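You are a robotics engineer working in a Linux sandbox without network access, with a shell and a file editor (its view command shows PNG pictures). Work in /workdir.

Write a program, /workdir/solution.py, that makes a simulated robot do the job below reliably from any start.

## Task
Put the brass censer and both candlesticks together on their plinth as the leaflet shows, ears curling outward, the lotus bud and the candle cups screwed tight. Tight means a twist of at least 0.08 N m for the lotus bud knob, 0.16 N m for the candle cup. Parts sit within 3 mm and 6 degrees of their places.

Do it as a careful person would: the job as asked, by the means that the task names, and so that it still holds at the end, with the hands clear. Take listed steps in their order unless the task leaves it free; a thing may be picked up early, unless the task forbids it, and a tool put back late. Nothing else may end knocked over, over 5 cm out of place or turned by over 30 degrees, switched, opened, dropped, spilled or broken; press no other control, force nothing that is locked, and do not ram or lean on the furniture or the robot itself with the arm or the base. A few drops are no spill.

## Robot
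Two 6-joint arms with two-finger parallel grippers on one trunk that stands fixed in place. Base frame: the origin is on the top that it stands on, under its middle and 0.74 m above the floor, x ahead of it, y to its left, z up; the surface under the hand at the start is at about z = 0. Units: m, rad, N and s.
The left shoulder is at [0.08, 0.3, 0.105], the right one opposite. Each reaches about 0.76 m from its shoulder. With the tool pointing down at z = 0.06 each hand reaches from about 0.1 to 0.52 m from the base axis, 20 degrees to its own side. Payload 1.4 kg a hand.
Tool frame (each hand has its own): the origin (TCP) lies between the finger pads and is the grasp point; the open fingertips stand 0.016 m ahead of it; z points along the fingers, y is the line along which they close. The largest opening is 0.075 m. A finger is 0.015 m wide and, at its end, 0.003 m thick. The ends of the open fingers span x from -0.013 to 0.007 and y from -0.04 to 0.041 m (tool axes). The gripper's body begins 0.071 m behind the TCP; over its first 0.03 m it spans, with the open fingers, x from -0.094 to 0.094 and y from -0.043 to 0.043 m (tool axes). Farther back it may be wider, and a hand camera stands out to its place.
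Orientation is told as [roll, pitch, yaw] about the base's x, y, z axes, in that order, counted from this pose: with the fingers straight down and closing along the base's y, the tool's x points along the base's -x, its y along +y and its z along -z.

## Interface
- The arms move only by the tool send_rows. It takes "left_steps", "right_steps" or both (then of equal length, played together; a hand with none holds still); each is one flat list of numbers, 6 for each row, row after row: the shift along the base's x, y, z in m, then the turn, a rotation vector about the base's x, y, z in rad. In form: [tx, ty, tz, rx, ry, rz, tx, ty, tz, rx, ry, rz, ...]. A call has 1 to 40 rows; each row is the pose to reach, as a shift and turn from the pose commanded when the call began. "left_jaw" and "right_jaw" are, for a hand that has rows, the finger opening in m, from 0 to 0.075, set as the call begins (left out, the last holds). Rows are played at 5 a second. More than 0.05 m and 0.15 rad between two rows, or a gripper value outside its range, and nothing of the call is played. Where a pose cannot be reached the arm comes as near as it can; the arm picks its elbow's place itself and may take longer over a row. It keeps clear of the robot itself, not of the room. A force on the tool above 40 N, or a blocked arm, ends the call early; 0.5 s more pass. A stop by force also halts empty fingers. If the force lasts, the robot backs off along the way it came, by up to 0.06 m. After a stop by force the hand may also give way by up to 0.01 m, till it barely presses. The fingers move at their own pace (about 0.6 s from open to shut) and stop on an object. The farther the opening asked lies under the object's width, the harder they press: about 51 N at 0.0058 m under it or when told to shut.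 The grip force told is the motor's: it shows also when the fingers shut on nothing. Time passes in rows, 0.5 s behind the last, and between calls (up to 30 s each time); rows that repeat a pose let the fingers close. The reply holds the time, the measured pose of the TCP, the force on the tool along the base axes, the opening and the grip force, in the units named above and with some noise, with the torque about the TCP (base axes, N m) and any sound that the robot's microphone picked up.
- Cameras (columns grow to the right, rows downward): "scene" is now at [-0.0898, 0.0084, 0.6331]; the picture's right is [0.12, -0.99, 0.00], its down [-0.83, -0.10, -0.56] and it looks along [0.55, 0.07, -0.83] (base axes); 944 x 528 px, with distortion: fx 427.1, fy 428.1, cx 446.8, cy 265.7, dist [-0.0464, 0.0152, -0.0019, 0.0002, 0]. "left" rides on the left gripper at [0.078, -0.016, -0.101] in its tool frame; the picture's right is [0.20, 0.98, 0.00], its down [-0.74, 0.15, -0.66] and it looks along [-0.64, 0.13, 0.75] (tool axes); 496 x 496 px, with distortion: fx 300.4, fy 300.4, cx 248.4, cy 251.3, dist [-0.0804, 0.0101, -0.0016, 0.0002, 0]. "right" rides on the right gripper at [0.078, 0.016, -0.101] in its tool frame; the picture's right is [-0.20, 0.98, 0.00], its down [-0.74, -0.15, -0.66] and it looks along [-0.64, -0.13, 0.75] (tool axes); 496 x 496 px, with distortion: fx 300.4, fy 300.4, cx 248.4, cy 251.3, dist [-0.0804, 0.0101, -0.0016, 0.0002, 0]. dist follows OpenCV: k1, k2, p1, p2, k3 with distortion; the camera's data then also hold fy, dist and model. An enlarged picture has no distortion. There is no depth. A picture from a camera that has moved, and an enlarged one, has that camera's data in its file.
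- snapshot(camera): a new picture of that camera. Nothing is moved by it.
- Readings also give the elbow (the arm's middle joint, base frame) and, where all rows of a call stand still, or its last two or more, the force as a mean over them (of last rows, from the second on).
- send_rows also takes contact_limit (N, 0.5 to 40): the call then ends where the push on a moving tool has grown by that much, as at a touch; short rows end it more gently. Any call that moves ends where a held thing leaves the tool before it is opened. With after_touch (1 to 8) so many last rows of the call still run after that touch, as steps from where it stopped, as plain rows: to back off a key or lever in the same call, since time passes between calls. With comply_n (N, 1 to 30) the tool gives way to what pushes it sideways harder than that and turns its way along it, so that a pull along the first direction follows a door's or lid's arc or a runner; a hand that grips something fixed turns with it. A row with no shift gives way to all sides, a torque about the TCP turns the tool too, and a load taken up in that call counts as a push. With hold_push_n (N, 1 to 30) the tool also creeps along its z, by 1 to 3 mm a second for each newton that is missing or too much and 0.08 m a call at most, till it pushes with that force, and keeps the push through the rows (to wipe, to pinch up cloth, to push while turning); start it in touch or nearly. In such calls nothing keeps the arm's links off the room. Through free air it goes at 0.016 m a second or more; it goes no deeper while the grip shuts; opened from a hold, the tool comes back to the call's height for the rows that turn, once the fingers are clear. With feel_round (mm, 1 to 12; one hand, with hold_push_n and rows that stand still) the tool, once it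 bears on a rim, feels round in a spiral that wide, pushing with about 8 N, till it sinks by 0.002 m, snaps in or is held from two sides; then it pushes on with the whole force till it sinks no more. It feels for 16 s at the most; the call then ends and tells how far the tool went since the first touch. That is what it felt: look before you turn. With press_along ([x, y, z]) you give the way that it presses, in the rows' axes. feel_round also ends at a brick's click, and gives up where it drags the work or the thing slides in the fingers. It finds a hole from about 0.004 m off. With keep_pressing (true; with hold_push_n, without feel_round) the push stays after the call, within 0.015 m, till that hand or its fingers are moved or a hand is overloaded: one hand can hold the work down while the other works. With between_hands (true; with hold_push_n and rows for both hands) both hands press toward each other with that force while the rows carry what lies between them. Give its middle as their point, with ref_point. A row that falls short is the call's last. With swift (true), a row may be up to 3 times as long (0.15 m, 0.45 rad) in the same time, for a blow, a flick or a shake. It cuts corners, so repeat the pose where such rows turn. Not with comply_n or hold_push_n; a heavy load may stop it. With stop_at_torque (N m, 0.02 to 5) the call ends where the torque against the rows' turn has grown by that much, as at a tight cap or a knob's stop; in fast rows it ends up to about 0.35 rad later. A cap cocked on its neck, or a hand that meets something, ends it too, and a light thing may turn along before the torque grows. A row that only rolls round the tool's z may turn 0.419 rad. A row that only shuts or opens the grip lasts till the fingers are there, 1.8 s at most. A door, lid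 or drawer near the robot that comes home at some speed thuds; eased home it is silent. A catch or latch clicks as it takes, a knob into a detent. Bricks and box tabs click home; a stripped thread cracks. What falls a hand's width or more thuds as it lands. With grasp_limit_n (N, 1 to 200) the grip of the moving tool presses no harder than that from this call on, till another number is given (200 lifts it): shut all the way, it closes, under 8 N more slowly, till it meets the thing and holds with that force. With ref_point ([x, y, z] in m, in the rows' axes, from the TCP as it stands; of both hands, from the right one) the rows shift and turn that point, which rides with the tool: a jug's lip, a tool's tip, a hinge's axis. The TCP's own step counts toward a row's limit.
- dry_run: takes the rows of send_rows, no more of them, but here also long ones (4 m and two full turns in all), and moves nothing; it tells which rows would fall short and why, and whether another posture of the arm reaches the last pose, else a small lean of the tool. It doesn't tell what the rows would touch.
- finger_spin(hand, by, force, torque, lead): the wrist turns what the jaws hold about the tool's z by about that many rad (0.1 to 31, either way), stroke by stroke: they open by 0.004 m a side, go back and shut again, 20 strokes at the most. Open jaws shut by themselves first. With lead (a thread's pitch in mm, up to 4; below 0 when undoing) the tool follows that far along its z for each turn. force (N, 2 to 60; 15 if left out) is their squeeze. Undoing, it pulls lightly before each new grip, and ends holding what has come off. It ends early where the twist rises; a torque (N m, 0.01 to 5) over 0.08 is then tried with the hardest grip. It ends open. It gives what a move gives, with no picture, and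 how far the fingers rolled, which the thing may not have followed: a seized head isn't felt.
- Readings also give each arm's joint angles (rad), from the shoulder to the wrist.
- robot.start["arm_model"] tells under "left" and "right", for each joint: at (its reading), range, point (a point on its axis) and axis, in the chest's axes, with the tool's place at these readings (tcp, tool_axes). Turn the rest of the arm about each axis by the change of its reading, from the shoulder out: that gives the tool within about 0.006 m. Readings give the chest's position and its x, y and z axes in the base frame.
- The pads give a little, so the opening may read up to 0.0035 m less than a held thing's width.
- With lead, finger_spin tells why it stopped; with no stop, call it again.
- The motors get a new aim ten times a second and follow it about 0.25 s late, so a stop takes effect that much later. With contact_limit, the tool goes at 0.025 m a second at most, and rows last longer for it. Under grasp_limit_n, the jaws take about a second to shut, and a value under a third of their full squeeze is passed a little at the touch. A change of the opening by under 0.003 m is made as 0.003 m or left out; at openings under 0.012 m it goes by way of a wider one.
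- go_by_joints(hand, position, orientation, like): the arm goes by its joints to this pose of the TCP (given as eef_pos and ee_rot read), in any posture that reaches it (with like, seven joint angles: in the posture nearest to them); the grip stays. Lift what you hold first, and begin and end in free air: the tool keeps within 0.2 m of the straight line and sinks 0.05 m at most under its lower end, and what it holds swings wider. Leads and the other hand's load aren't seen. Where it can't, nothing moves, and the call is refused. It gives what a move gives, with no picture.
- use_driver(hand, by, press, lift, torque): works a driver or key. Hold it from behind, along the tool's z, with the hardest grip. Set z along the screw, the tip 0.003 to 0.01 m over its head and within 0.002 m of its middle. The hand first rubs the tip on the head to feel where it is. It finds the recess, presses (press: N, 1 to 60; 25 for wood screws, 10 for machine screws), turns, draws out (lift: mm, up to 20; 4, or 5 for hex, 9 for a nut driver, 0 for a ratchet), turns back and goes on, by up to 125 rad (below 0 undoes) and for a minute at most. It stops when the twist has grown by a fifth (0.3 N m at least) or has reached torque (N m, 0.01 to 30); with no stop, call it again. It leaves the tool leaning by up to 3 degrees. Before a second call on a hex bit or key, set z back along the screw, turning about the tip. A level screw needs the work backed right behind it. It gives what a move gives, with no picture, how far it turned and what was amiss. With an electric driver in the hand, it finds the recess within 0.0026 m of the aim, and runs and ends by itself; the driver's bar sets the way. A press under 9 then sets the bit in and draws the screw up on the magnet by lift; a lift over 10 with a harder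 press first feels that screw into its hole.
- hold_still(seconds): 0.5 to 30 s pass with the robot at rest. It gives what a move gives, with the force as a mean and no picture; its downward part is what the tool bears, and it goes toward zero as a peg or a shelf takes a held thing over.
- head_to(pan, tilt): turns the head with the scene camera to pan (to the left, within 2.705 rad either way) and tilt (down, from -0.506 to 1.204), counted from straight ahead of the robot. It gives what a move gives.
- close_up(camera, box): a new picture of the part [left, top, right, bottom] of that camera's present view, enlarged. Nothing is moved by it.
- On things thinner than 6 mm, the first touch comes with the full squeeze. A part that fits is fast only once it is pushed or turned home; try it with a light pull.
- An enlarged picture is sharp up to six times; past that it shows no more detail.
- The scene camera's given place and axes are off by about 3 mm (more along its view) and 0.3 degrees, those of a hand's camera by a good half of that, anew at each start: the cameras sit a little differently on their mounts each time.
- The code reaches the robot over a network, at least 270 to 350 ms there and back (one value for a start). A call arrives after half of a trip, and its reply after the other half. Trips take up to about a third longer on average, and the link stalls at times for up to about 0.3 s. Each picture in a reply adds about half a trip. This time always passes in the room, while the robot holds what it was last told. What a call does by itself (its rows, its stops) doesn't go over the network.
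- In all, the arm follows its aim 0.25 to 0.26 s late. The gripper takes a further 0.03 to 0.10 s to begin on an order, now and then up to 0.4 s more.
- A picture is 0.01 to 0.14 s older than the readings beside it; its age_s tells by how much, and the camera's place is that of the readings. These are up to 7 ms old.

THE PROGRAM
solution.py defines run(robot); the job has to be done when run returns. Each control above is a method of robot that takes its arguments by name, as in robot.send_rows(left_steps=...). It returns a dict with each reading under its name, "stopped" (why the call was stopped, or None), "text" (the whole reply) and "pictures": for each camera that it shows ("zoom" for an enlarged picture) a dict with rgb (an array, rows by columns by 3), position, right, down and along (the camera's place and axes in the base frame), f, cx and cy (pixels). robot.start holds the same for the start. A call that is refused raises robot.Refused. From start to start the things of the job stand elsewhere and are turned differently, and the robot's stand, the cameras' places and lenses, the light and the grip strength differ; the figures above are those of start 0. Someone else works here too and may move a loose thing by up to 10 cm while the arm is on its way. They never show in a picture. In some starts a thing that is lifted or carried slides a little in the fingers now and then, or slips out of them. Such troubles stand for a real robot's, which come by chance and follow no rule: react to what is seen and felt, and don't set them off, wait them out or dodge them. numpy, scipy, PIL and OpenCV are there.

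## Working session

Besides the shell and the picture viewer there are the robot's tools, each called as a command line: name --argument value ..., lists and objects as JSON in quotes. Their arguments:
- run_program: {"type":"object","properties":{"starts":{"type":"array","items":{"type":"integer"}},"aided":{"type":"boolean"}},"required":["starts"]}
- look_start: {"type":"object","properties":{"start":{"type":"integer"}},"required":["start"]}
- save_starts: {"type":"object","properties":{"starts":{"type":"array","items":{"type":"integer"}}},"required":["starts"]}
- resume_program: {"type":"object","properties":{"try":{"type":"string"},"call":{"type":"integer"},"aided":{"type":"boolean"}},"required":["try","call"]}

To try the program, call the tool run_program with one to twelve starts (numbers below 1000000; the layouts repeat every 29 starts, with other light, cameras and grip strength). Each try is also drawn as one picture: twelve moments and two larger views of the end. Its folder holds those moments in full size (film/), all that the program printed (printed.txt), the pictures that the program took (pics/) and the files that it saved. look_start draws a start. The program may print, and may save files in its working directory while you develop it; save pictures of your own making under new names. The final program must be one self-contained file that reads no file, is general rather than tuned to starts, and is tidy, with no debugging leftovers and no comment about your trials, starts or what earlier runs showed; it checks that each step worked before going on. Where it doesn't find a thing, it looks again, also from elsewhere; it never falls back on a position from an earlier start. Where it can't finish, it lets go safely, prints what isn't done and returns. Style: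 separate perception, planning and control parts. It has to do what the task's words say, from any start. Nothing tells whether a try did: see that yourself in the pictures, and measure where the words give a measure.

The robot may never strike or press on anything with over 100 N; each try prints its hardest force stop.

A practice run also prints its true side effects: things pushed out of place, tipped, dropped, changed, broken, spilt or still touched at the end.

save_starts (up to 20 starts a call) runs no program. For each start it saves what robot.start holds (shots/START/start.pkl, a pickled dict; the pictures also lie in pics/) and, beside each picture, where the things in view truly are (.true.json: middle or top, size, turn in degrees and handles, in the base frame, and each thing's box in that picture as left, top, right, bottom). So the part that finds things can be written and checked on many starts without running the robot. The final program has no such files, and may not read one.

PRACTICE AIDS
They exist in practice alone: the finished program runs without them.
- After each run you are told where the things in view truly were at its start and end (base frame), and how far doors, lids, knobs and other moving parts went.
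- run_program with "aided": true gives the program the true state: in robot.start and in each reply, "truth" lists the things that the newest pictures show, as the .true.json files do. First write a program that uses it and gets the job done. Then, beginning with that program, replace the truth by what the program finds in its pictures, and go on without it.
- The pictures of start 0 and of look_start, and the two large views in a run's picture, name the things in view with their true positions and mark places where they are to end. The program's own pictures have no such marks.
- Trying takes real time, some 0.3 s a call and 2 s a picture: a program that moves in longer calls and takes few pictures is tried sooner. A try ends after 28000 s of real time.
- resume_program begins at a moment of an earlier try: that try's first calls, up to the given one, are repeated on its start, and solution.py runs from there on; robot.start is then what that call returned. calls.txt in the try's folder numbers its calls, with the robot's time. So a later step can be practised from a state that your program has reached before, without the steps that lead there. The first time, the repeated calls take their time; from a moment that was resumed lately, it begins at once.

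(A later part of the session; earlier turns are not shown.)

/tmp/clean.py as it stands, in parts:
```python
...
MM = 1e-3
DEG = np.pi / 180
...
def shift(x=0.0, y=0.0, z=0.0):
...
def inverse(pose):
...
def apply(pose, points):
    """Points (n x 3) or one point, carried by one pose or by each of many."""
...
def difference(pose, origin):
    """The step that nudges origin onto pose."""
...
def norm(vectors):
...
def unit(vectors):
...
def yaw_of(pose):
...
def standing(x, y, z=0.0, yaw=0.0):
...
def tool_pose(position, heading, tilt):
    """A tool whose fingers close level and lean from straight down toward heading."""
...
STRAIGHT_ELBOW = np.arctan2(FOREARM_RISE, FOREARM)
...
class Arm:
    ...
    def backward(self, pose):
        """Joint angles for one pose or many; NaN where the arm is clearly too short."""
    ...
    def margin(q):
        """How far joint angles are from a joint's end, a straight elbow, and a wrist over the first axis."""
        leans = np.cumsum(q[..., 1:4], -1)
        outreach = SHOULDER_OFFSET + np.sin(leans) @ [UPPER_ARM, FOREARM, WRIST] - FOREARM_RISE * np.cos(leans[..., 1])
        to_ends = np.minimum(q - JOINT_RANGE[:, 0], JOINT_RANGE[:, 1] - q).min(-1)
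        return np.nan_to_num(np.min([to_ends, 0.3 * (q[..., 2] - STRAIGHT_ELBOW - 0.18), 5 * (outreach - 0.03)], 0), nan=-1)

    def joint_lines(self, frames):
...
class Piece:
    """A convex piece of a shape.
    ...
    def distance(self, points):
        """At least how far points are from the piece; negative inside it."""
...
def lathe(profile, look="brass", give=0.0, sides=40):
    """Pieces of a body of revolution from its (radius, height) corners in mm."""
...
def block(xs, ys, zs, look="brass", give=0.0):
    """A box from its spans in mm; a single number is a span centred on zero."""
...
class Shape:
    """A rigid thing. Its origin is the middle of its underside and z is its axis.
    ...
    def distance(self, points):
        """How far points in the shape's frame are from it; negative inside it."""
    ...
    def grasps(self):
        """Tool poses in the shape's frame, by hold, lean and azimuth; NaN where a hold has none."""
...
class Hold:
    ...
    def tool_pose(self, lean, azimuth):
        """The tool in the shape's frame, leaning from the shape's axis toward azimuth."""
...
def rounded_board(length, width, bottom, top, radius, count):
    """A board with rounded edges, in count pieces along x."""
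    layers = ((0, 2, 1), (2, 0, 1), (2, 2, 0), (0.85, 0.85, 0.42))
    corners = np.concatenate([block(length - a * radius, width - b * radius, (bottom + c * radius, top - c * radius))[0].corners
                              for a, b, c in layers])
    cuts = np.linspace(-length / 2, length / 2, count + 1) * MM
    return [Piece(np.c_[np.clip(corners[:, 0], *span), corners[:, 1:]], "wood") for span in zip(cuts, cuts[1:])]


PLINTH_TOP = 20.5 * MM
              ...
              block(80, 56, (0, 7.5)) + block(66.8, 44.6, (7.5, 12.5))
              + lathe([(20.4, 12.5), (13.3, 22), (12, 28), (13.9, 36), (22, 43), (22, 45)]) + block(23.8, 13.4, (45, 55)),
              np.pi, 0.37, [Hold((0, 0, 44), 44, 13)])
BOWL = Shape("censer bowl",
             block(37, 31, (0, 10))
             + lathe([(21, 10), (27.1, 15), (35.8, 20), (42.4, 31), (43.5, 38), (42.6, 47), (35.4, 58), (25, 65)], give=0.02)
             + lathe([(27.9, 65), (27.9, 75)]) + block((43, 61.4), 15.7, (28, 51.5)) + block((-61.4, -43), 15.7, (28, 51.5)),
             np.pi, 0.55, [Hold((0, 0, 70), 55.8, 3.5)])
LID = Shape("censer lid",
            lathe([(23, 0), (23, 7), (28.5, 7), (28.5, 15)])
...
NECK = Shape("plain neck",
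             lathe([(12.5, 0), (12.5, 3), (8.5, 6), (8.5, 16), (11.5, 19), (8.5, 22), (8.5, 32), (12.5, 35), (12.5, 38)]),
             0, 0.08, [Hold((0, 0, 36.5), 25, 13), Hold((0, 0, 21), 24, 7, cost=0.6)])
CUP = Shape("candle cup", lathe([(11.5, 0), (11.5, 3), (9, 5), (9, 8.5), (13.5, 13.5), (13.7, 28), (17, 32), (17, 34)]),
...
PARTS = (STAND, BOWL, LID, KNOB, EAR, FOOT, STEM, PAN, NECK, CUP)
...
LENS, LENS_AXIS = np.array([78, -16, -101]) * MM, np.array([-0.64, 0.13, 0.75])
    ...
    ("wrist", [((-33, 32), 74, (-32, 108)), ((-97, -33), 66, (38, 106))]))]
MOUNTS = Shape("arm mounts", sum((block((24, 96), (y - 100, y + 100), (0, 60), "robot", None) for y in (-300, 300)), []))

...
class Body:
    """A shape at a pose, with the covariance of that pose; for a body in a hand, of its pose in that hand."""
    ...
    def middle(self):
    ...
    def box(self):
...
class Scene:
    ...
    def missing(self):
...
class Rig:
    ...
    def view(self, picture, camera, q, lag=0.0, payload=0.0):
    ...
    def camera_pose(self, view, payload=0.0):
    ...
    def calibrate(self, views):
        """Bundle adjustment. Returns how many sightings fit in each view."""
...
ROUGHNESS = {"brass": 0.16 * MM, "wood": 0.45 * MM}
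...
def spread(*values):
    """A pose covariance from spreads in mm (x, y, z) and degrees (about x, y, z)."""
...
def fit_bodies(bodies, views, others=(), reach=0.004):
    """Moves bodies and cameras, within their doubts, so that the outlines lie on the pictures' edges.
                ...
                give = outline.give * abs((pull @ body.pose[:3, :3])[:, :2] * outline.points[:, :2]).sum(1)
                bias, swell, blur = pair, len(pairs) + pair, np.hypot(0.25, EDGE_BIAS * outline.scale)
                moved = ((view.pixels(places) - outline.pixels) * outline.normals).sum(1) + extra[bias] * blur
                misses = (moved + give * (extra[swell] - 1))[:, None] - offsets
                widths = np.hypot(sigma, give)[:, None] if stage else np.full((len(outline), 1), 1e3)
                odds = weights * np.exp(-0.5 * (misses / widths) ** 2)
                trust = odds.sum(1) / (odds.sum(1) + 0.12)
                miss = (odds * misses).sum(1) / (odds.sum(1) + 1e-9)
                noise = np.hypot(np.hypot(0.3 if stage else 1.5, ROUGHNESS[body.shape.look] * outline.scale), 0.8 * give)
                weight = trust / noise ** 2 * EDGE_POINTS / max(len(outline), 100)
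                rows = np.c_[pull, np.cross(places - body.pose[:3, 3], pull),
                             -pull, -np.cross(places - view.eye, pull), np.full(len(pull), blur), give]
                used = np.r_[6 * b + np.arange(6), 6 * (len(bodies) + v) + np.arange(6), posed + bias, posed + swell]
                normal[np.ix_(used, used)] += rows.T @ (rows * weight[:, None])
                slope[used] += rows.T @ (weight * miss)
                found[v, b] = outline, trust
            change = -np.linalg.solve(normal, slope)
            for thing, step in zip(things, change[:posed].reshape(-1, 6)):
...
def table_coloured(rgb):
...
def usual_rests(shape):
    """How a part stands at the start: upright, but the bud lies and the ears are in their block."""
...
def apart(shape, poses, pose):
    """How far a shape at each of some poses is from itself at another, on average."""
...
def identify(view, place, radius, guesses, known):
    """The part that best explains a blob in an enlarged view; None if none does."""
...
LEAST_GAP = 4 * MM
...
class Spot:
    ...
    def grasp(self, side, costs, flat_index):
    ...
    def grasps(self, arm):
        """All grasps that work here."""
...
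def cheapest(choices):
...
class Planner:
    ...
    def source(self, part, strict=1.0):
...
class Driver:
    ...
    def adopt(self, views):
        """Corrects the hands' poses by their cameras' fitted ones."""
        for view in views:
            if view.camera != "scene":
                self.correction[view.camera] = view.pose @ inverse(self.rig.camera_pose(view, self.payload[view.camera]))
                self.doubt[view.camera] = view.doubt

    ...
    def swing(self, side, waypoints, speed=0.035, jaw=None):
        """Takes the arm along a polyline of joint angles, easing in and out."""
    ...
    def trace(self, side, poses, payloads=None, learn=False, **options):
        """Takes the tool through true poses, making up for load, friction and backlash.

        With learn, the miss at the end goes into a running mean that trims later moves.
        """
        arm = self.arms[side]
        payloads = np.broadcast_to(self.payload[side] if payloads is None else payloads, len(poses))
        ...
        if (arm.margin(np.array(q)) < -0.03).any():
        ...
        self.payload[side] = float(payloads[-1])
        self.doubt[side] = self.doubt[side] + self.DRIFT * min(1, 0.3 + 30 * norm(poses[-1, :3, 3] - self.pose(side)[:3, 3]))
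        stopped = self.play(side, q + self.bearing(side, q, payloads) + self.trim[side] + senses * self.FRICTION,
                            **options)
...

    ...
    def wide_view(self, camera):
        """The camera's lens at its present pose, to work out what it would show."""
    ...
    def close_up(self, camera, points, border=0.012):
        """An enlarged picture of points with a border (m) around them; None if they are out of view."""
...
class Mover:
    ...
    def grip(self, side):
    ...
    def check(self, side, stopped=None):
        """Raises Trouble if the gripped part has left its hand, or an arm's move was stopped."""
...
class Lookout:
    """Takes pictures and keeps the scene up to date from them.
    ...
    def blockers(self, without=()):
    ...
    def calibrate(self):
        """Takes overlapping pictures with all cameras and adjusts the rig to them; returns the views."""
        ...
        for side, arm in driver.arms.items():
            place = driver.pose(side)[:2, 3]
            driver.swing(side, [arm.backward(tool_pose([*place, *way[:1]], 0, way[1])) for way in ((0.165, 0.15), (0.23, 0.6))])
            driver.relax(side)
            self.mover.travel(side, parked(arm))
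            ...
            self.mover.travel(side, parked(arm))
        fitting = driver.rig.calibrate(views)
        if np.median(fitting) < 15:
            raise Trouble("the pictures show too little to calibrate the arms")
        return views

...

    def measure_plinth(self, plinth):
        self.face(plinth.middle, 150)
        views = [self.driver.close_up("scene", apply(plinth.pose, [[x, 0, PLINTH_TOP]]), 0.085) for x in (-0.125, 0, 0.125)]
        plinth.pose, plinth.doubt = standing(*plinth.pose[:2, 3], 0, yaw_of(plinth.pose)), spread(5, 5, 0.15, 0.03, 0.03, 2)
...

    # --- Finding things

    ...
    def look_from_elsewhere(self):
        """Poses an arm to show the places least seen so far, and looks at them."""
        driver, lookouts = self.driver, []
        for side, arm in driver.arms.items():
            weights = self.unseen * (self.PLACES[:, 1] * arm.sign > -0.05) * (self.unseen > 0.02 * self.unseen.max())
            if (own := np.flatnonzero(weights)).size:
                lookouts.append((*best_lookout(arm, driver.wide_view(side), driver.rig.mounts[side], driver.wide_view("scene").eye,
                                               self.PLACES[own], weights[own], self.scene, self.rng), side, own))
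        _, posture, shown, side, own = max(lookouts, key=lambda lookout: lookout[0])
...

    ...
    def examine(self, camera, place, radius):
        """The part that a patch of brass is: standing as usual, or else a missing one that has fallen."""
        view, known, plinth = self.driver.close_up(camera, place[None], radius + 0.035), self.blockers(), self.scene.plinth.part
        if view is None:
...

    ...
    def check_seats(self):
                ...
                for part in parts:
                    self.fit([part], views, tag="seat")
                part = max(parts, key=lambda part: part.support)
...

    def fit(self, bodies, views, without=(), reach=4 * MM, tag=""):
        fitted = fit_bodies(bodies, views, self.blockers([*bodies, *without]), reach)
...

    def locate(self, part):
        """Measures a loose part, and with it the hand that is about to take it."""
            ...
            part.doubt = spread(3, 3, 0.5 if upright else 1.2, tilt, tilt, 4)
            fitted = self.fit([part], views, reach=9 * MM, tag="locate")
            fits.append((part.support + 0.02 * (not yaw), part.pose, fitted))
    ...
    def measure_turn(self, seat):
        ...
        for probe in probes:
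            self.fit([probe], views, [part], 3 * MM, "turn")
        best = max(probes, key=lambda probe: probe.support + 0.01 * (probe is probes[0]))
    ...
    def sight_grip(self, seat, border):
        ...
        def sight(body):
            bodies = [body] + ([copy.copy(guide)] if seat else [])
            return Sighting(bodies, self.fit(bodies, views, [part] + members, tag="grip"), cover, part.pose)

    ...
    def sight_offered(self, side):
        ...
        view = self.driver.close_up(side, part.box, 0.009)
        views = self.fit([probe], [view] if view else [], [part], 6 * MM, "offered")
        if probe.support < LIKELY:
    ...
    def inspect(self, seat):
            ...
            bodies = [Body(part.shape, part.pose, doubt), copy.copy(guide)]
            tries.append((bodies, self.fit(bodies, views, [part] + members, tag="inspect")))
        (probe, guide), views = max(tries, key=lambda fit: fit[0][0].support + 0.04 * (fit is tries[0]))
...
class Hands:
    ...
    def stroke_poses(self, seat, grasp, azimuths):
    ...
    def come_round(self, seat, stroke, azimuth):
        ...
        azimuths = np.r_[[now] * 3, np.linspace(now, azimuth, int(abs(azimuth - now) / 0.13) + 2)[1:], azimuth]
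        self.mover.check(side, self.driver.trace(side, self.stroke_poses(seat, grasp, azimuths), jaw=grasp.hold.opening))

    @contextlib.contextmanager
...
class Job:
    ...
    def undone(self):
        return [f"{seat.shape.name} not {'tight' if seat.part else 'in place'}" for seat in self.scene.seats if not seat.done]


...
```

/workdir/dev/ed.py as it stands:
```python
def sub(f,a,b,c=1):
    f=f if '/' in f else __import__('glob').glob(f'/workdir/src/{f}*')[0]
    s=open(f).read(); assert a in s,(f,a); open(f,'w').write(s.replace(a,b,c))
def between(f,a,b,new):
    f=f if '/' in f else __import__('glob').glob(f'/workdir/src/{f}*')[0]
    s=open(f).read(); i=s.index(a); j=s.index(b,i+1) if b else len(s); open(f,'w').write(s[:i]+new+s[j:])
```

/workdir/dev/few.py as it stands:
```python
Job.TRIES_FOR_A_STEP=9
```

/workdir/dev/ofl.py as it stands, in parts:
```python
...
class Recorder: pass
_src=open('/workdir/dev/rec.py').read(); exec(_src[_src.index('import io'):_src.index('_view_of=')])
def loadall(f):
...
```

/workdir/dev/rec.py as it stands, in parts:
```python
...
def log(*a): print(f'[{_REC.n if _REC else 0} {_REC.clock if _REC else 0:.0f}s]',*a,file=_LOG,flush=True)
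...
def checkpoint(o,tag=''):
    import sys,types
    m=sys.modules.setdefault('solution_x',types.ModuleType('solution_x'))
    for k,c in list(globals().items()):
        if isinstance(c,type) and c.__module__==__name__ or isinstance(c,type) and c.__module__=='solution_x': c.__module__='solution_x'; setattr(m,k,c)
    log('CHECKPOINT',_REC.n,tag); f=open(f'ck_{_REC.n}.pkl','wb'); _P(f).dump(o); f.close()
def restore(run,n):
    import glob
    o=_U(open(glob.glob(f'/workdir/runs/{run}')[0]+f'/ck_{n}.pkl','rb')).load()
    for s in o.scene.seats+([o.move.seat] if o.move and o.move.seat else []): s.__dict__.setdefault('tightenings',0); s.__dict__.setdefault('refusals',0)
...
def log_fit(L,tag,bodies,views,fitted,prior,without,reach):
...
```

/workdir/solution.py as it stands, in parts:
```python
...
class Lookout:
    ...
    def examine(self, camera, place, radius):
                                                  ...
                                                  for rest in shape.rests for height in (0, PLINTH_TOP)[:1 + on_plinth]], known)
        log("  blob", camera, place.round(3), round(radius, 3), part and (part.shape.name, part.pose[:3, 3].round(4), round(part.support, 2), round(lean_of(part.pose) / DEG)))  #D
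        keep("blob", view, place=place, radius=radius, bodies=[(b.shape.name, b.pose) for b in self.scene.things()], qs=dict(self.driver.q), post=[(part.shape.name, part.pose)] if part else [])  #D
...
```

```bash
cd /workdir && cat src/40_find.py
```

```text
# =============================================================================
# Perception: finding things
# =============================================================================

SURE, LIKELY = 0.7, 0.5
TABLE_AREA = (-0.06, 0.72), (-0.88, 0.88)
EAR_IN_BLOCK = shift(z=5 * MM) @ turn(1, 3 * DEG)


def table_coloured(rgb):
    return rgb[..., 2] - rgb[..., 0] > 0.03 * (rgb[..., 2] + rgb[..., 0])


def grown(mask, pixels):
    return cv2.dilate(mask.astype(np.uint8), cv2.getStructuringElement(cv2.MORPH_ELLIPSE, (2 * pixels + 1,) * 2))


def find_plinth(view, arms):
    """The best place for the plinth's dark red top in a wide view; None if none is good."""
    step, half = 4 * MM, 52
    grid = level_grid((-0.1, 0.7), (-0.7, 0.7), step, PLINTH_TOP)
    colours = view.colours_at(grid)
    red, green, blue = np.moveaxis(colours, -1, 0)
    evidence = ((red - green > 0.03 * (red + green)) & (red - green > 1.3 * (green - blue))) * 1.0 - table_coloured(colours)
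    evidence *= cv2.remap(silhouette(view, arms), view.pixels(grid).astype(np.float32), None, cv2.INTER_NEAREST) == 0
    offsets, best = level_grid((-half * step, (half + 0.5) * step), (-half * step, (half + 0.5) * step), step, 0), None
    for yaw in np.arange(0, 180, 2) * DEG:
        outside = (abs(apply(turn(2, -yaw), offsets)) - PLINTH.high)[..., :2].max(-1)
        top, border = outside < 0, (outside > 0) & (outside < 0.025)
        score = cv2.filter2D(evidence, -1, top / top.sum() - border / border.sum(), borderType=cv2.BORDER_CONSTANT)
        if score.max() > (best[0] if best else 0.8):
            best = score.max(), standing(*grid.reshape(-1, 3)[score.argmax(), :2], 0, yaw)
    return best and Body(PLINTH, best[1], spread(5, 5, 1.5, 0.15, 0.15, 2))


def find_leaflet(landmarks, rng):
    """The leaflet's leaning board as an obstacle, from the landmarks in its print; None if they show none."""
    points = landmarks[(abs(landmarks - [0.58, 0, 0.17]) < [0.27, 0.8, 0.13]).all(1)]
    if len(points) < 30:
        return None
    corners = points[rng.integers(0, len(points), (200, 3))]
    normals = np.cross(corners[:, 1] - corners[:, 0], corners[:, 2] - corners[:, 0])
    near = (abs(((points[:, None] - corners[:, 0]) * unit(normals)).sum(-1)) < 4 * MM) & (norm(normals) > 1e-3)
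    points = points[near[:, near.sum(0).argmax()]]
    if len(points) < 25:
        return None
    normal = np.linalg.svd(points - points.mean(0), full_matrices=False)[2][2]
    frame = standing(*points.mean(0)[:2], 0, np.arctan(normal[1] / normal[0]))
    local = apply(inverse(frame), points) / MM
    slope, foot = np.polyfit(local[:, 2], local[:, 0], 1)
    left, right = np.percentile(local[:, 1], [1, 99])
    span = min(left - 30, right - 400), max(right + 30, left + 400)
    side = [(foot - 6, 0), (foot + 285 * slope - 6, 285), (foot + 285 * slope + 40, 285), (foot + 285 * slope + 90, 0)]
    return Body(Shape("leaflet", [Piece(np.array([(x, y, z) for x, z in side for y in span]) * MM, "paper", None)]), frame)


def brass_blobs(view, known):
    """Patches of brass on the table that no known body explains, as (place, radius), largest first."""
    wooden = [body for body in known if body.shape.look == "wood"]
    explained = silhouette(view, [body for body in known if body not in wooden])
    brass = (tint(view.smooth, "brass") > 0.8) & (grown(explained, 2 if view.camera == "scene" else 7) == 0)
    count, labels, boxes, _ = cv2.connectedComponentsWithStats(grown(brass, 2))
    table = table_coloured(view.smooth) | (silhouette(view, wooden) > 0)
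    blobs = []
    for label in np.flatnonzero(boxes[1:, 4] > 40) + 1:
        left, top, width, height, _ = boxes[label]
        window = np.s_[max(top - 8, 0):top + height + 8, max(left - 8, 0):left + width + 8]
        own = labels[window] == label
        place = view.on_level([left + width / 2, top + height / 2], 0.02)[0]
        scale = view.scale_at(place)
        area, radius = (brass[window] & own).sum() / scale ** 2, max(width, height) / 2 / scale
        on_table = all(low < value < high for value, (low, high) in zip(place, TABLE_AREA))
        if on_table and area > 1.1e-4 and radius < 0.15 and table[window][(grown(own, 6) > 0) & ~own].mean() > 0.15:
            blobs.append((area, place, radius))
    return [blob[1:] for blob in sorted(blobs, key=lambda blob: -blob[0])]


def well_seen(view, points, blockers):
    """Which points a wide view shows with room for a part around them."""
    pixels, mask = view.pixels(points), past_fingers(view)
    seen = view.inside(pixels, 30) & ((norm(points - view.eye) < 0.45) | (view.camera == "scene"))
    for corner in itertools.product((-25, 25), repeat=2):
        seen[seen] = mask[tuple((pixels[seen] + corner).astype(int).T[::-1])] > 0
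    seen[seen] = ~hidden(view.eye, points[seen], blockers, 8 * MM)
    return seen


def usual_rests(shape):
    """How a part stands at the start: upright, but the bud lies and the ears are in their block."""
    if shape is KNOB:
        return [rest for rest in shape.rests if abs(rest[2, 2]) < 0.5]
    return [EAR_IN_BLOCK if shape is EAR else np.eye(4)]


class Cover:
    """Tells how a part would fall, in some views, on brass that nothing else explains and on bare ground."""

    def __init__(self, shape, views, others):
        self.shape, self.views, self.maps = shape, views, []
        for view in views:
            alike, robot, wood = (grown(silhouette(view, [body for body in others if body.shape.look == look]), 2) > 0
                                  for look in ("brass", "robot", "wood"))
            level = tint(view.smooth, "brass")
            brass = level > np.where(wood, 0.9, 0.6)
            bare = (level < 0.55) & (table_coloured(view.smooth) | (tint(view.smooth, "wood") > 0.8)) & ~robot
            self.maps.append((np.dstack([brass, bare]) & ~alike[..., None]).astype(np.uint8))

    def shares(self, poses, views=None):
        """For each pose, the shares of the part on such brass and on bare ground, each summed over the views."""
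        points = apply(poses, self.shape.filling)
        return sum(cv2.remap(marks, view.pixels(points).astype(np.float32), None, cv2.INTER_NEAREST).mean(1)
                   for view, marks in zip(views or self.views, self.maps)).T


def apart(shape, poses, pose):
    """How far a shape at each of some poses is from itself at another, on average."""
    return norm(apply(poses, shape.filling[:16]) - apply(pose, shape.filling[:16])).mean(-1)


def in_hand(grip, tool, pose, doubt, sinking):
    """A gripped part at a pose, with its doubt given about the pinch; it may also have sunk by about sinking (mm)."""
    carry = lever(tool @ shift(z=FINGER_END / 2), pose[:3, 3])
    body = Body(grip.part.shape, pose, carry @ doubt @ carry.T + spread(0, 0, sinking, 0, 0, 0))
    body.hand = grip.side
    return body


def as_before(grip, tool):
    """A gripped part as it sits in the hand if it has not slid."""
    if grip.anchor is not None:
        return in_hand(grip, tool, tool @ grip.anchor, spread(0.5, 0.4, 0.5, 0.8, 1.2, 0.8), 0.6)
    return in_hand(grip, tool, tool @ grip.pose, spread(0.9, 0.5, 0.9, grip.hold.give, 1.5, grip.hold.give), 0.8)


def as_slid(grip, tool, cover):
    """The likeliest ways in which a gripped part may have slid and swung between the pads."""
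    shape, pinch, pose = grip.part.shape, tool @ shift(z=FINGER_END / 2), tool @ grip.pose
    slides = np.arange(-42, 43, 3) * MM
    x, z, swings = np.array(np.meshgrid(slides, slides, np.arange(-60, 61, 5) * DEG)).reshape(3, -1)
    changes = turn(1, swings)
    changes[:, 0, 3], changes[:, 2, 3] = x, z
    poses = pinch @ changes @ inverse(pinch) @ pose
    oddness = np.hypot(x, z) + 3 * np.maximum(changes[:, :3, 3] @ pinch[2, :3], 0) + 0.04 * abs(swings)
    held = shape.distance(apply(inverse(poses), pinch[:3, 3])) < 14 * MM
    poses = poses[held] if held.any() else pose[None]
    scores = [1, -2] @ cover.shares(poses) - 2 * oddness[held if held.any() else 0]
    guesses = [pose, shift(z=-5 * MM) @ pose] + [pinch @ turn(axis, sign * 7 * DEG) @ inverse(pinch) @ pose
                                                 for axis in (0, 2) for sign in (-1, 1) if grip.hold.slanted]
    for _ in range(9):
        guesses.append(poses[scores.argmax()])
        scores[apart(shape, poses, guesses[-1]) < 4.5 * MM] = -np.inf
    return [in_hand(grip, tool, guess, spread(2, 0.6, 2, grip.hold.give, 4, grip.hold.give), 2.5) for guess in guesses]


class Sighting:
    """A guess at a gripped part, and at what it is to be seated on, as fitted to views.

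    merit weighs how well the views bear it out against how far it has moved from the expected pose.
    """

    def __init__(self, bodies, views, cover, expected):
        self.part, self.guides, self.views = bodies[0], bodies[1:], views
        self.outline = (self.part.borne_out - 0.4).sum()
        self.brass, bare = cover.shares(self.part.pose[None], views)[:, 0]
        self.astray = bare / (self.brass + bare + 0.1)
        self.moved, swing = apart(self.part.shape, self.part.pose, expected), difference(self.part.pose, expected)[3:]
        self.merit = self.outline + 40 * (self.brass - bare) - min(1.2 * self.moved / MM, 14) - min(norm(swing) / DEG, 16)

    @property
    def sure(self):
        return self.outline > 9 and self.part.support > SURE and self.astray < 0.13

    @property
    def clear(self):
        return self.outline > 7 and self.part.borne_out.mean() > LIKELY + 0.08 and self.astray < 0.25

    @property
    def possible(self):
        """Whether the views show some of the part, and nothing that speaks against this guess."""
        return self.clear or (self.brass > 0.2 and self.astray < 0.13 and self.part.evidence > -0.01)


def brass_mask(view, body):
    """Where a body's brass would show; the tenon of an ear in its block does not."""
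    pairs = list(zip(hulls_of(view, body), body.shape.pieces))[len(post_under(body)):]
    return paint(np.zeros(view.size[::-1], np.uint8), [hull for hull, piece in pairs if piece.look == "brass"])


def likely_bodies(view, place, radius, guesses, known):
    """Slides each guess, a (shape, rest), over a blob. Returns the bodies that match best, and the best of each shape."""
    scale = 750
    patch = view.patch(view.pixels(place), int((2 * radius + 0.03) * scale), scale / view.scale_at(place))
    level = np.clip((tint(patch.rgb, "brass") - 0.35) / 0.55, 0, 1)
    unseen = (silhouette(patch, [body for body in known if body.shape.look != "wood"]) > 0) | ~patch.rgb.any(2)
    level[unseen] = 0.4
    spot = np.array(np.mgrid[:len(level), :len(level)]) - len(level) / 2
    blob = max((level * ~unseen)[np.hypot(*spot) < 1.2 * radius * scale].sum(), 1)
    matches = []
    for shape, rest in guesses:
        height, ranked = apply(rest, shape.centre)[2], []
        start = view.on_level(view.pixels(place), height)[0]
        for pose in shape.turned(rest, 15 * DEG):
            body = Body(shape, shift(*(start - apply(pose, shape.centre))[:2]) @ pose)
            mask = brass_mask(patch, body)
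            left, top, width, tall = cv2.boundingRect(grown(mask, 5))
            mask = mask[top:top + tall, left:left + width].astype(np.float32)
            if not 0 < mask.sum() < 4 * blob:
                continue
            rim = mask - cv2.GaussianBlur(mask, (0, 0), 2.0)
            fill = cv2.matchTemplate(level, mask, cv2.TM_CCORR) / mask.sum()
            score = cv2.matchTemplate(level, rim, cv2.TM_CCORR) / (rim * mask).sum() * fill
            score += 0.3 * fill * min(mask.sum() / blob, 1)
            rows, columns = np.mgrid[:len(score), :len(score[0])]
            score[np.hypot(columns - left, rows - top) > (radius + 0.01) * scale] = 0
            _, best, _, corner = cv2.minMaxLoc(score)
            moved = patch.on_level(patch.pixels(start) + corner - [left, top], height)[0]
            ranked.append((best, Body(shape, shift(*(moved - start)) @ body.pose)))
        ranked.sort(key=lambda match: -match[0])
        turned_round = [match for match in ranked[2:] if (match[1].pose @ inverse(ranked[0][1].pose))[0, 0] < -0.5]
        matches += [ranked[:2] + turned_round[:1]] * bool(ranked)
    matches.sort(key=lambda group: -group[0][0])
    shapes = [group[0][1].shape for group in matches]
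    groups = [group for rank, group in enumerate(matches) if rank < 3 or shapes[rank] not in shapes[:rank]]
    return [body for score, body in sum(groups, []) if score > max(0.3, 0.5 * matches[0][0][0])]


def brass_shown(view, bodies, others):
    """For each body: how much of it shows beside all else, how much of that is brass, and how much bare table or wood."""
    masks = [brass_mask(view, body) for body in bodies]
    alone = sum(masks, silhouette(view, [other for other in others if other.shape.look != "wood"])) == 1
    shares = []
    for body, mask in zip(bodies, masks):
        colours = view.rgb[alone & (mask > 0)]
        shown = len(colours) / max(mask.sum(), 1) * view.inside(view.pixels(body.box)).mean()
        brass = tint(colours, "brass") > 0.5
        bare = table_coloured(colours.astype(float)) | (~brass & (tint(colours, "wood") > 0.8))
        shares.append((shown, brass.sum() / max(len(colours), 1), bare.sum() / max(len(colours), 1)))
    return shares


def settle_on(view, body, known):
    """Fits a guess at a resting part to a view; its support also tells whether it lies on brass and in the open."""
    tilt = 0.3 if lean_of(body.pose) < DEG else 2 if post_under(body) else 8
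    others, centre = known + post_under(body), shift(*body.shape.centre)
    start = body.pose @ centre
    for refits in range(3):
        before, body.pose, body.doubt = body.support, start @ inverse(centre), spread(4, 4, 1.5, tilt, tilt, 10)
        fit_bodies([body], [view], others, 3 * MM)
        start = nudge(start, difference(body.pose @ centre, start) * [1, 1, 0, 0, 0, 1])
        if not max(before, 0.3) + 0.03 < body.support < SURE + 0.1:
            break
    body.support *= min(1.0, brass_shown(view, [body], others)[0][1] / 0.75, body.shown / 0.62) - 0.025 * refits
    return body


def spun(body, angle):
    """A body's pose turned about the vertical through its middle."""
    return shift(*body.middle) @ turn(2, angle) @ shift(*-body.middle) @ body.pose


def identify(view, place, radius, guesses, known):
    """The part that best explains a blob in an enlarged view; None if none does."""
    bodies = [settle_on(view, body, known) for body in likely_bodies(view, place, radius, guesses, known)]
    best = max(bodies, key=lambda body: body.support, default=None)
    if best and best.shape.period and LIKELY < best.support < SURE + 0.1:
        bodies += [settle_on(view, Body(best.shape, spun(best, yaw * DEG)), known) for yaw in (-10, -5, 5, 10)]
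    brass = tint(view.smooth, "brass") > 0.5
    return max((body for body in bodies if body.support > SURE), default=None,
               key=lambda body: body.evidence * brass[brass_mask(view, body) > 0].sum())


def merged(bodies, frame):
    """Several bodies as one, with its origin in frame."""
    pieces = [Piece(apply(inverse(frame) @ body.pose, piece.corners), piece.look, piece.give, piece.round)
              for body in bodies for piece in body.shape.pieces]
    return Body(Shape("stack", pieces), frame)


def table_plane(points, spreads):
    """The change of frame that lays measured points of the table top on z = 0."""
    rows, weights = np.c_[points[:, :2], np.ones(len(points))], 1 / spreads ** 2
    for _ in range(5):
        normal = rows.T @ (rows * weights[:, None]) + np.diag(np.array([0.4 * DEG, 0.4 * DEG, 5 * MM]) ** -2)
        plane = np.linalg.solve(normal, rows.T @ (weights * points[:, 2]))
        weights = 1 / (spreads ** 2 + (rows @ plane - points[:, 2]) ** 2)
    return nudge(np.eye(4), np.array([0, 0, -plane[2], -plane[1], plane[0], 0]))
```

```bash
cd /workdir && sed -n 124,130p src/50_plan.py; echo ---; sed -n 72,80p src/55_grasp.py; echo ---; sed -n 200,205p src/55_grasp.py; echo ---; sed -n 124,131p src/56_planner.py; echo ---; sed -n 176,184p src/56_planner.py; echo ---; sed -n 225,229p src/56_planner.py; echo; sed -n 1,24p src/35_fit.py; grep -n "def best_lookout" -A3 src/*.py
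```

```text
        """The nearest untried pairs of postures of which only one has been reached from an end."""
        pairs = []
        for reached in np.isfinite(far):
            steps = np.where(reached[:, None] & ~reached & ~tried, lengths, np.inf)
            pairs += [(steps[:, node].argmin(), node) for node in np.argsort(steps.min(0))[:50] if steps[:, node].min() < np.inf]
        return np.array(pairs, int).reshape(-1, 2).T

---
                own[live[reached]] = strain(arm, q[reached], self.gaps(arm, q[reached], hold, opened), strict)
            costs = np.maximum(costs, np.minimum(own, 3) if poses is stages[-1][0] else own)
        weight = np.cross(self.pose[:3, :3] @ (self.shape.centre - hold.point), self.shape.mass * GRAVITY * UP)
        costs += np.nan_to_num(10 * abs(tools[:, :3, 1] @ weight))
        if self.seat:
            sight = unit(apply(inverse(tools), self.pose[:3, 3]) - LENS * [1, arm.sign, 1]) @ (LENS_AXIS * [1, arm.sign, 1])
            costs += np.nan_to_num(np.arccos(np.minimum(sight, 1)) / (27 * DEG)) ** 6
        for side, tool in self.shunned:
            if side == arm.side:
---
        poses = poses[:, hold.fits].reshape(-1, 4, 4)
        hands = [hand_movers(side, poses @ shift(z=-back), hold.opening) for back in (0, BACK_OFF / 2)]
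        gaps = np.min([gaps_between(tips * hold.slanted + rest, [Body(shape, shift())]) for tips, rest in hands], 0)
        grasps += [Grasp(side, hold, pose, hold.cost + (6 * MM / gap) ** 2) for pose, gap in zip(poses, gaps) if gap > LEAST_GAP]
    return grasps

---
        cost = {(a, b): direct[a, b].cost if direct[a, b] else 20 + 5 * norm(a.pose[:3, 3] - b.pose[:3, 3])
                for a, b in pairs}

        def with_twin(pair):
            return 1.001 * cost[pair] + sum(cost[a, b] for a, b in pairs if a is not pair[0] and b.seat is not pair[1].seat)

        moves = []
        for source, target in sorted(pairs, key=with_twin):
---

    def by_handover(self, source, target):
        """A move that passes the part from hand to hand, once if that will do."""
        things = self.scene.things([source.part])
        for way in self.ways_to_pass(source.part, [self.pass_once] + [self.pass_twice] * 2):
            if handover := cheapest([way(source.grasps(arm), target, things, 2 * LEAST_GAP) for arm in self.arms.values()]):
                return Move(source.part, handover.giving, target.seat, handover.cost + self.DETOUR)
        return None

---
        shape, arm = grip.part.shape, self.arms[grip.side]
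        places = self.free_places(grip.part, [[arm], [arm], [self.arms[OTHER[grip.side]]]])[:12]
        held = [tool_pose([0, 0, 0], 0, tilt) @ turn(2, roll) @ grip.pose for tilt in (0, 0.5, 1) for roll in (0, 1.5, -1.5)]
        held = [shift(*-apply(pose, shape.centre)[:2], -apply(pose, shape.corners)[:, 2].min()) @ pose for pose in held]
        lying, held = (sorted(rests, key=lambda rest: apply(rest, shape.centre)[2]) for rests in (shape.rests, held))

# =============================================================================
# Perception: fitting shapes to outlines
# =============================================================================

ROUGHNESS = {"brass": 0.16 * MM, "wood": 0.45 * MM}
EDGE_BIAS = 0.2 * MM
EDGE_POINTS = 6


def spread(*values):
    """A pose covariance from spreads in mm (x, y, z) and degrees (about x, y, z)."""
    return np.diag((np.array(values, float) * np.repeat([MM, DEG], 3)) ** 2)


def lever(frame, point):
    """The matrix that gives the small move of a point on a frame, in the base's axes, from the frame's in its own."""
    carry = np.kron(np.eye(2), frame[:3, :3])
    carry[:3, 3:] = np.cross(frame[:3, :3].T, point - frame[:3, 3]).T
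    return carry


def tint(rgb, look):
    """How much colours lean toward a material: about 1 on it, 0 on the table."""
    red, green, blue = (rgb[..., i].astype(np.float32) for i in range(3))
src/56_planner.py:11:def best_lookout(arm, lens, mount, eye, places, weights, scene, rng):
src/56_planner.py-12-    """The raised posture in which the head (at eye) and the hand's camera see the most weight of places.
src/56_planner.py-13-
src/56_planner.py-14-    Returns that weight, the posture, and the weight of each place as the head sees it.
```

```bash
cd /workdir && cat > /tmp/e4.py <<'E'
exec(open('/workdir/dev/ed.py').read())
sub('10','''        return np.nan_to_num(np.min([to_ends, 0.3 * (q[..., 2] - STRAIGHT_ELBOW - 0.18), 5 * (outreach - 0.03)], 0), nan=-1)
''','''        margins = to_ends, 0.3 * (q[..., 2] - STRAIGHT_ELBOW - 0.18), 5 * (outreach - 0.03)
        return np.nan_to_num(np.min(margins, 0), nan=-1)
''')
between('21','''    corners = np.concatenate([block(length''','''    cuts =''','''    boxes = [block(length - a * radius, width - b * radius, (bottom + c * radius, top - c * radius))[0]
             for a, b, c in layers]
    corners = np.concatenate([box.corners for box in boxes])
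''')
sub('21','''(22, 43), (22, 45)]) + block(23.8''','''(22, 43), (22, 45)])
              + block(23.8''')
sub('21','''(35.4, 58), (25, 65)], give=0.02)
             + lathe([(27.9, 65), (27.9, 75)]) + block(''','''(35.4, 58), (25, 65)],
                     give=0.02)
             + lathe([(27.9, 65), (27.9, 75)])
             + block(''')
sub('21','''(8.5, 22), (8.5, 32), (12.5, 35), (12.5, 38)]),''','''(8.5, 22), (8.5, 32),
                    (12.5, 35), (12.5, 38)]),''')
sub('22','''MOUNTS = Shape("arm mounts", sum((block((24, 96), (y - 100, y + 100), (0, 60), "robot", None) for y in (-300, 300)), []))''',
'''MOUNTS = Shape("arm mounts", [block((24, 96), span, (0, 60), "robot", None)[0] for span in ((-400, -200), (200, 400))])''')
sub('35','''                noise = np.hypot(np.hypot(0.3 if stage else 1.5, ROUGHNESS[body.shape.look] * outline.scale), 0.8 * give)
''','''                roughness = ROUGHNESS[body.shape.look] * outline.scale
                noise = np.hypot(np.hypot(0.3 if stage else 1.5, roughness), 0.8 * give)
''')
sub('40','''    evidence = ((red - green > 0.03 * (red + green)) & (red - green > 1.3 * (green - blue))) * 1.0 - table_coloured(colours)
''','''    reddish = (red - green > 0.03 * (red + green)) & (red - green > 1.3 * (green - blue))
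    evidence = reddish * 1.0 - table_coloured(colours)
''')
sub('40','''    return Body(Shape("leaflet", [Piece(np.array([(x, y, z) for x, z in side for y in span]) * MM, "paper", None)]), frame)
''','''    board = Piece(np.array([(x, y, z) for x, z in side for y in span]) * MM, "paper", None)
    return Body(Shape("leaflet", [board]), frame)
''')
sub('40','''        self.moved, swing = apart(self.part.shape, self.part.pose, expected), difference(self.part.pose, expected)[3:]
        self.merit = self.outline + 40 * (self.brass - bare) - min(1.2 * self.moved / MM, 14) - min(norm(swing) / DEG, 16)
''','''        self.moved = apart(self.part.shape, self.part.pose, expected)
        swung = norm(difference(self.part.pose, expected)[3:])
        self.merit = self.outline + 40 * (self.brass - bare) - min(1.2 * self.moved / MM, 14) - min(swung / DEG, 16)
''')
sub('40','''Slides each guess, a (shape, rest), over a blob. Returns the bodies that match best, and the best of each shape.''','''Slides each guess, a (shape, rest), over a blob. Returns the best matches, and the best of each shape.''')
sub('40','''For each body: how much of it shows beside all else, how much of that is brass, and how much bare table or wood.''','''For each body: how much of it shows beside all else, how much of that is brass, and how much bare ground.''')
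sub('40','''    count, labels, boxes, _ = cv2''','''    _, labels, boxes, _ = cv2''')
sub('50','''            pairs += [(steps[:, node].argmin(), node) for node in np.argsort(steps.min(0))[:50] if steps[:, node].min() < np.inf]
''','''            shortest = steps.min(0)
            pairs += [(steps[:, node].argmin(), node) for node in np.argsort(shortest)[:50] if shortest[node] < np.inf]
''')
sub('55','''            sight = unit(apply(inverse(tools), self.pose[:3, 3]) - LENS * [1, arm.sign, 1]) @ (LENS_AXIS * [1, arm.sign, 1])
''','''            mirror = [1, arm.sign, 1]
            sight = unit(apply(inverse(tools), self.pose[:3, 3]) - LENS * mirror) @ (LENS_AXIS * mirror)
''')
sub('55','''hold.cost + (6 * MM / gap) ** 2) for pose, gap in zip(poses, gaps) if gap > LEAST_GAP]''','''hold.cost + (6 * MM / gap) ** 2)
                   for pose, gap in zip(poses, gaps) if gap > LEAST_GAP]''')
sub('56','''            return 1.001 * cost[pair] + sum(cost[a, b] for a, b in pairs if a is not pair[0] and b.seat is not pair[1].seat)
''','''            twin_costs = [cost[a, b] for a, b in pairs if a is not pair[0] and b.seat is not pair[1].seat]
            return 1.001 * cost[pair] + sum(twin_costs)
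''')
sub('56','''            if handover := cheapest([way(source.grasps(arm), target, things, 2 * LEAST_GAP) for arm in self.arms.values()]):
''','''            handovers = [way(source.grasps(arm), target, things, 2 * LEAST_GAP) for arm in self.arms.values()]
            if handover := cheapest(handovers):
''')
sub('56','''@ grip.pose for tilt in (0, 0.5, 1) for roll in (0, 1.5, -1.5)]''','''@ grip.pose
                for tilt in (0, 0.5, 1) for roll in (0, 1.5, -1.5)]''')
sub('60','''                self.correction[view.camera] = view.pose @ inverse(self.rig.camera_pose(view, self.payload[view.camera]))
''','''                calibrated = self.rig.camera_pose(view, self.payload[view.camera])
                self.correction[view.camera] = view.pose @ inverse(calibrated)
''')
sub('60','''        self.doubt[side] = self.doubt[side] + self.DRIFT * min(1, 0.3 + 30 * norm(poses[-1, :3, 3] - self.pose(side)[:3, 3]))
''','''        distance = norm(poses[-1, :3, 3] - self.pose(side)[:3, 3])
        self.doubt[side] = self.doubt[side] + self.DRIFT * min(1, 0.3 + 30 * distance)
''')
sub('70','''            place = driver.pose(side)[:2, 3]
            driver.swing(side, [arm.backward(tool_pose([*place, *way[:1]], 0, way[1])) for way in ((0.165, 0.15), (0.23, 0.6))])
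''','''            x, y = driver.pose(side)[:2, 3]
            way_up = [tool_pose([x, y, z], 0, tilt) for z, tilt in ((0.165, 0.15), (0.23, 0.6))]
            driver.swing(side, [arm.backward(tool) for tool in way_up])
''')
sub('70','''        fitting = driver.rig.calibrate(views)
        log("cal", fitting)  #D
        if np.median(fitting) < 15:''','''        if np.median(driver.rig.calibrate(views)) < 15:''')
between('70','''        views = [self.driver.close_up("scene", apply(plinth.pose''','''    # --- Finding things''','''        middles = apply(plinth.pose, [[x, 0, PLINTH_TOP] for x in (-0.125, 0, 0.125)])
        views = [self.driver.close_up("scene", middle[None], 0.085) for middle in middles]
        plinth.pose = standing(*plinth.pose[:2, 3], 0, yaw_of(plinth.pose))
        plinth.doubt = spread(5, 5, 0.15, 0.03, 0.03, 2)
        self.fit([plinth], [view for view in views if view], [self.scene.plinth.part], 9 * MM)
        plinth.pose = standing(*plinth.pose[:2, 3], 0, yaw_of(plinth.pose))

''')
sub('70','''        driver, lookouts = self.driver, []
''','''        driver, eye, lookouts = self.driver, self.driver.wide_view("scene").eye, []
''')
sub('70','''driver.rig.mounts[side], driver.wide_view("scene").eye,
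''','''driver.rig.mounts[side], eye,
''')
between('70','''        view, known, plinth = self.driver.close_up(camera, place[None]''','''        log("  blob"''','''        view = self.driver.close_up(camera, place[None], radius + 0.035)
        if view is None:
            return None
        known, plinth = self.blockers(), self.scene.plinth.part
        part = identify(view, place, radius, [(shape, rest) for shape in PARTS for rest in usual_rests(shape)], known)
        if not part and self.scene.table is not None:
            on_plinth = plinth.shape.distance(apply(inverse(plinth.pose), place[None]))[0] < 0.01
            fallen = [(shape, shift(z=height) @ rest) for shape in self.scene.missing()
                      for rest in shape.rests for height in (0, PLINTH_TOP)[:1 + on_plinth]]
            part = identify(view, place, radius, fallen, known)
''')
between('70','''    def fit(self, bodies''','''    def locate''','''    def fit(self, bodies, views, without=(), reach=4 * MM):
        return fit_bodies(bodies, views, self.blockers([*bodies, *without]), reach)

''')
sub('70',', tag="seat")',')'); sub('70',', tag="locate")',')'); sub('70',', tag="grip")',')'); sub('70',', tag="inspect")',')')
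sub('70',', 3 * MM, "turn")',', 3 * MM)'); sub('70',', 6 * MM, "offered")',', 6 * MM)')
sub('75','''        self.mover.check(side, self.driver.trace(side, self.stroke_poses(seat, grasp, azimuths), jaw=grasp.hold.opening))
''','''        poses = self.stroke_poses(seat, grasp, azimuths)
        self.mover.check(side, self.driver.trace(side, poses, jaw=grasp.hold.opening))
''')
sub('80','''else 'in place'}" for seat in self.scene.seats if not seat.done]''','''else 'in place'}"
                for seat in self.scene.seats if not seat.done]''')
open('/workdir/dev/rec.py','a').write('''import sys
_fit=Lookout.fit
def _fit_logged(s,bodies,views,without=(),reach=4*MM):
    tag={'measure_plinth':'plinth','check_seats':'seat','measure_turn':'turn','sight':'grip','sight_offered':'offered'}.get(sys._getframe(1).f_code.co_name,sys._getframe(1).f_code.co_name)
    prior=[(b.shape if b.shape.name=="stack" else b.shape.name,b.pose,b.doubt) for b in bodies]
    fitted=_fit(s,bodies,views,without,reach); log_fit(s,tag,bodies,views,fitted,prior,without,reach); return fitted
Lookout.fit=_fit_logged
''')
E
cp -r src /tmp/src_before_tidy; python3 /tmp/e4.py; awk 'length>120 && !/#D$/ {print FILENAME":"FNR": "$0}' src/*.py; grep -n 'tag' src/*.py | grep -v stage
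cat > dev/final.sh <<'E'
#!/bin/bash
cd /workdir; cat src/[0-8]*.py | grep -v '#D$' > solution.py; python3 -m py_compile solution.py; python3 dev/unused.py solution.py; wc solution.py; md5sum solution.py; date
E
chmod +x dev/final.sh; cat src/[0-8]*.py | grep -v '#D$' > /tmp/clean.py; python3 dev/unused.py /tmp/clean.py; dev/mk.sh dev/few.py; cat dev/plan_ck.py | head -30
```

```text
src/23_scene.py:149:    def shortage(self, shape):
src/23_scene.py:153:        return [shape for shape in PARTS if self.shortage(shape) > 0]
src/70_look.py:158:            if scene.shortage(part.shape) < 0:
src/70_look.py:206:            if not seat.part and seat.base.part and self.scene.shortage(seat.shape) > 0:
never read: [('__len__', 1217)]
undefined: set()
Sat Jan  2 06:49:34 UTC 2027
exec(open('/workdir/dev/ofl.py').read())
def log(*a): pass
def lean_deg(g): return round(np.arccos(-g.pose[2,2])/DEG)
def dry(job,verbose=False):
    sc,pl,ARMS=job.scene,job.planner,job.driver.arms; out=[]; n=0; pl.missed=collections.Counter(); pl.shunned=[]
    while (seats:=sc.pending()) and n<32:
        n+=1; sh=seats[0].shape; nm=sh.name.split()[-1]; t0=time.time()
        def force(seat):
            b=seat.part or next((b for b in sc.loose if b.shape is sh),None) or Body(sh,None); b.pose=seat.pose; sc.fill(seat,b); seat.tight=True
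        if seats[0].part: seats[0].tight=True; continue
        if not any(b.shape is sh for b in sc.loose): out.append(nm+'?'); force(seats[0]); continue
        try: m=pl.next_move(seats)
        except Trouble as e: out.append(nm.upper()+'!take'); force(seats[0]); continue
        g=m.grasp; tag=f"{nm}:{g.side[0]}{lean_deg(g)}/{g.cost:.0f}"
        if m.seat is None: out.append(nm.upper()+'!plan'); force(seats[0]); continue
        sc.forget(m.part); sc.grip=Grip(g.side,m.part,g.hold,inverse(g.pose))
        for k in range(4):
            if sp:=pl.target(m.seat).spin_for(ARMS[g.side],sc.grip): break
            h=pl.handover(sc.grip,m.seat)
            if not h and sh is KNOB:
                m.seat=pl.place_to_rest(sc.grip); tag+='SET'; m.part.times_taken+=1; continue
            if not h: tag+='!HAND'; continue
            g=h.taking; tag+=f">{g.side[0]}{lean_deg(g)}h{sh.holds.index(g.hold)}/{h.cost:.0f}"; sc.grip=Grip(g.side,m.part,g.hold,inverse(g.pose))
        m.part.pose=m.seat.pose@turn(2,sp[0] if sp else 0); sc.fill(m.seat,m.part)
        if m.seat.base is None: tag+='R'
        if m.seat.twist:
            for P,L in((3,10),(16,5)):
                s=pl.stroke(m.seat,P,L); tag+=f"[{s.grasp.side[0]}{(s.begin-s.end)/DEG:.0f}]" if s else '[NONE]'
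            m.seat.tight=True
        if time.time()-t0>6: tag+=f'({time.time()-t0:.0f}s)'
```

```bash
cd /workdir && OMP_NUM_THREADS=1 timeout 500 python3 dev/plan_ck.py 032_start107 2>&1 | tail -5 | cut -c1-600
```

```text
032_start107 bud:r75/5[l105][l75] cup:r52/1[l120][l75] cup:l30/1[l105][l75] 21s
```

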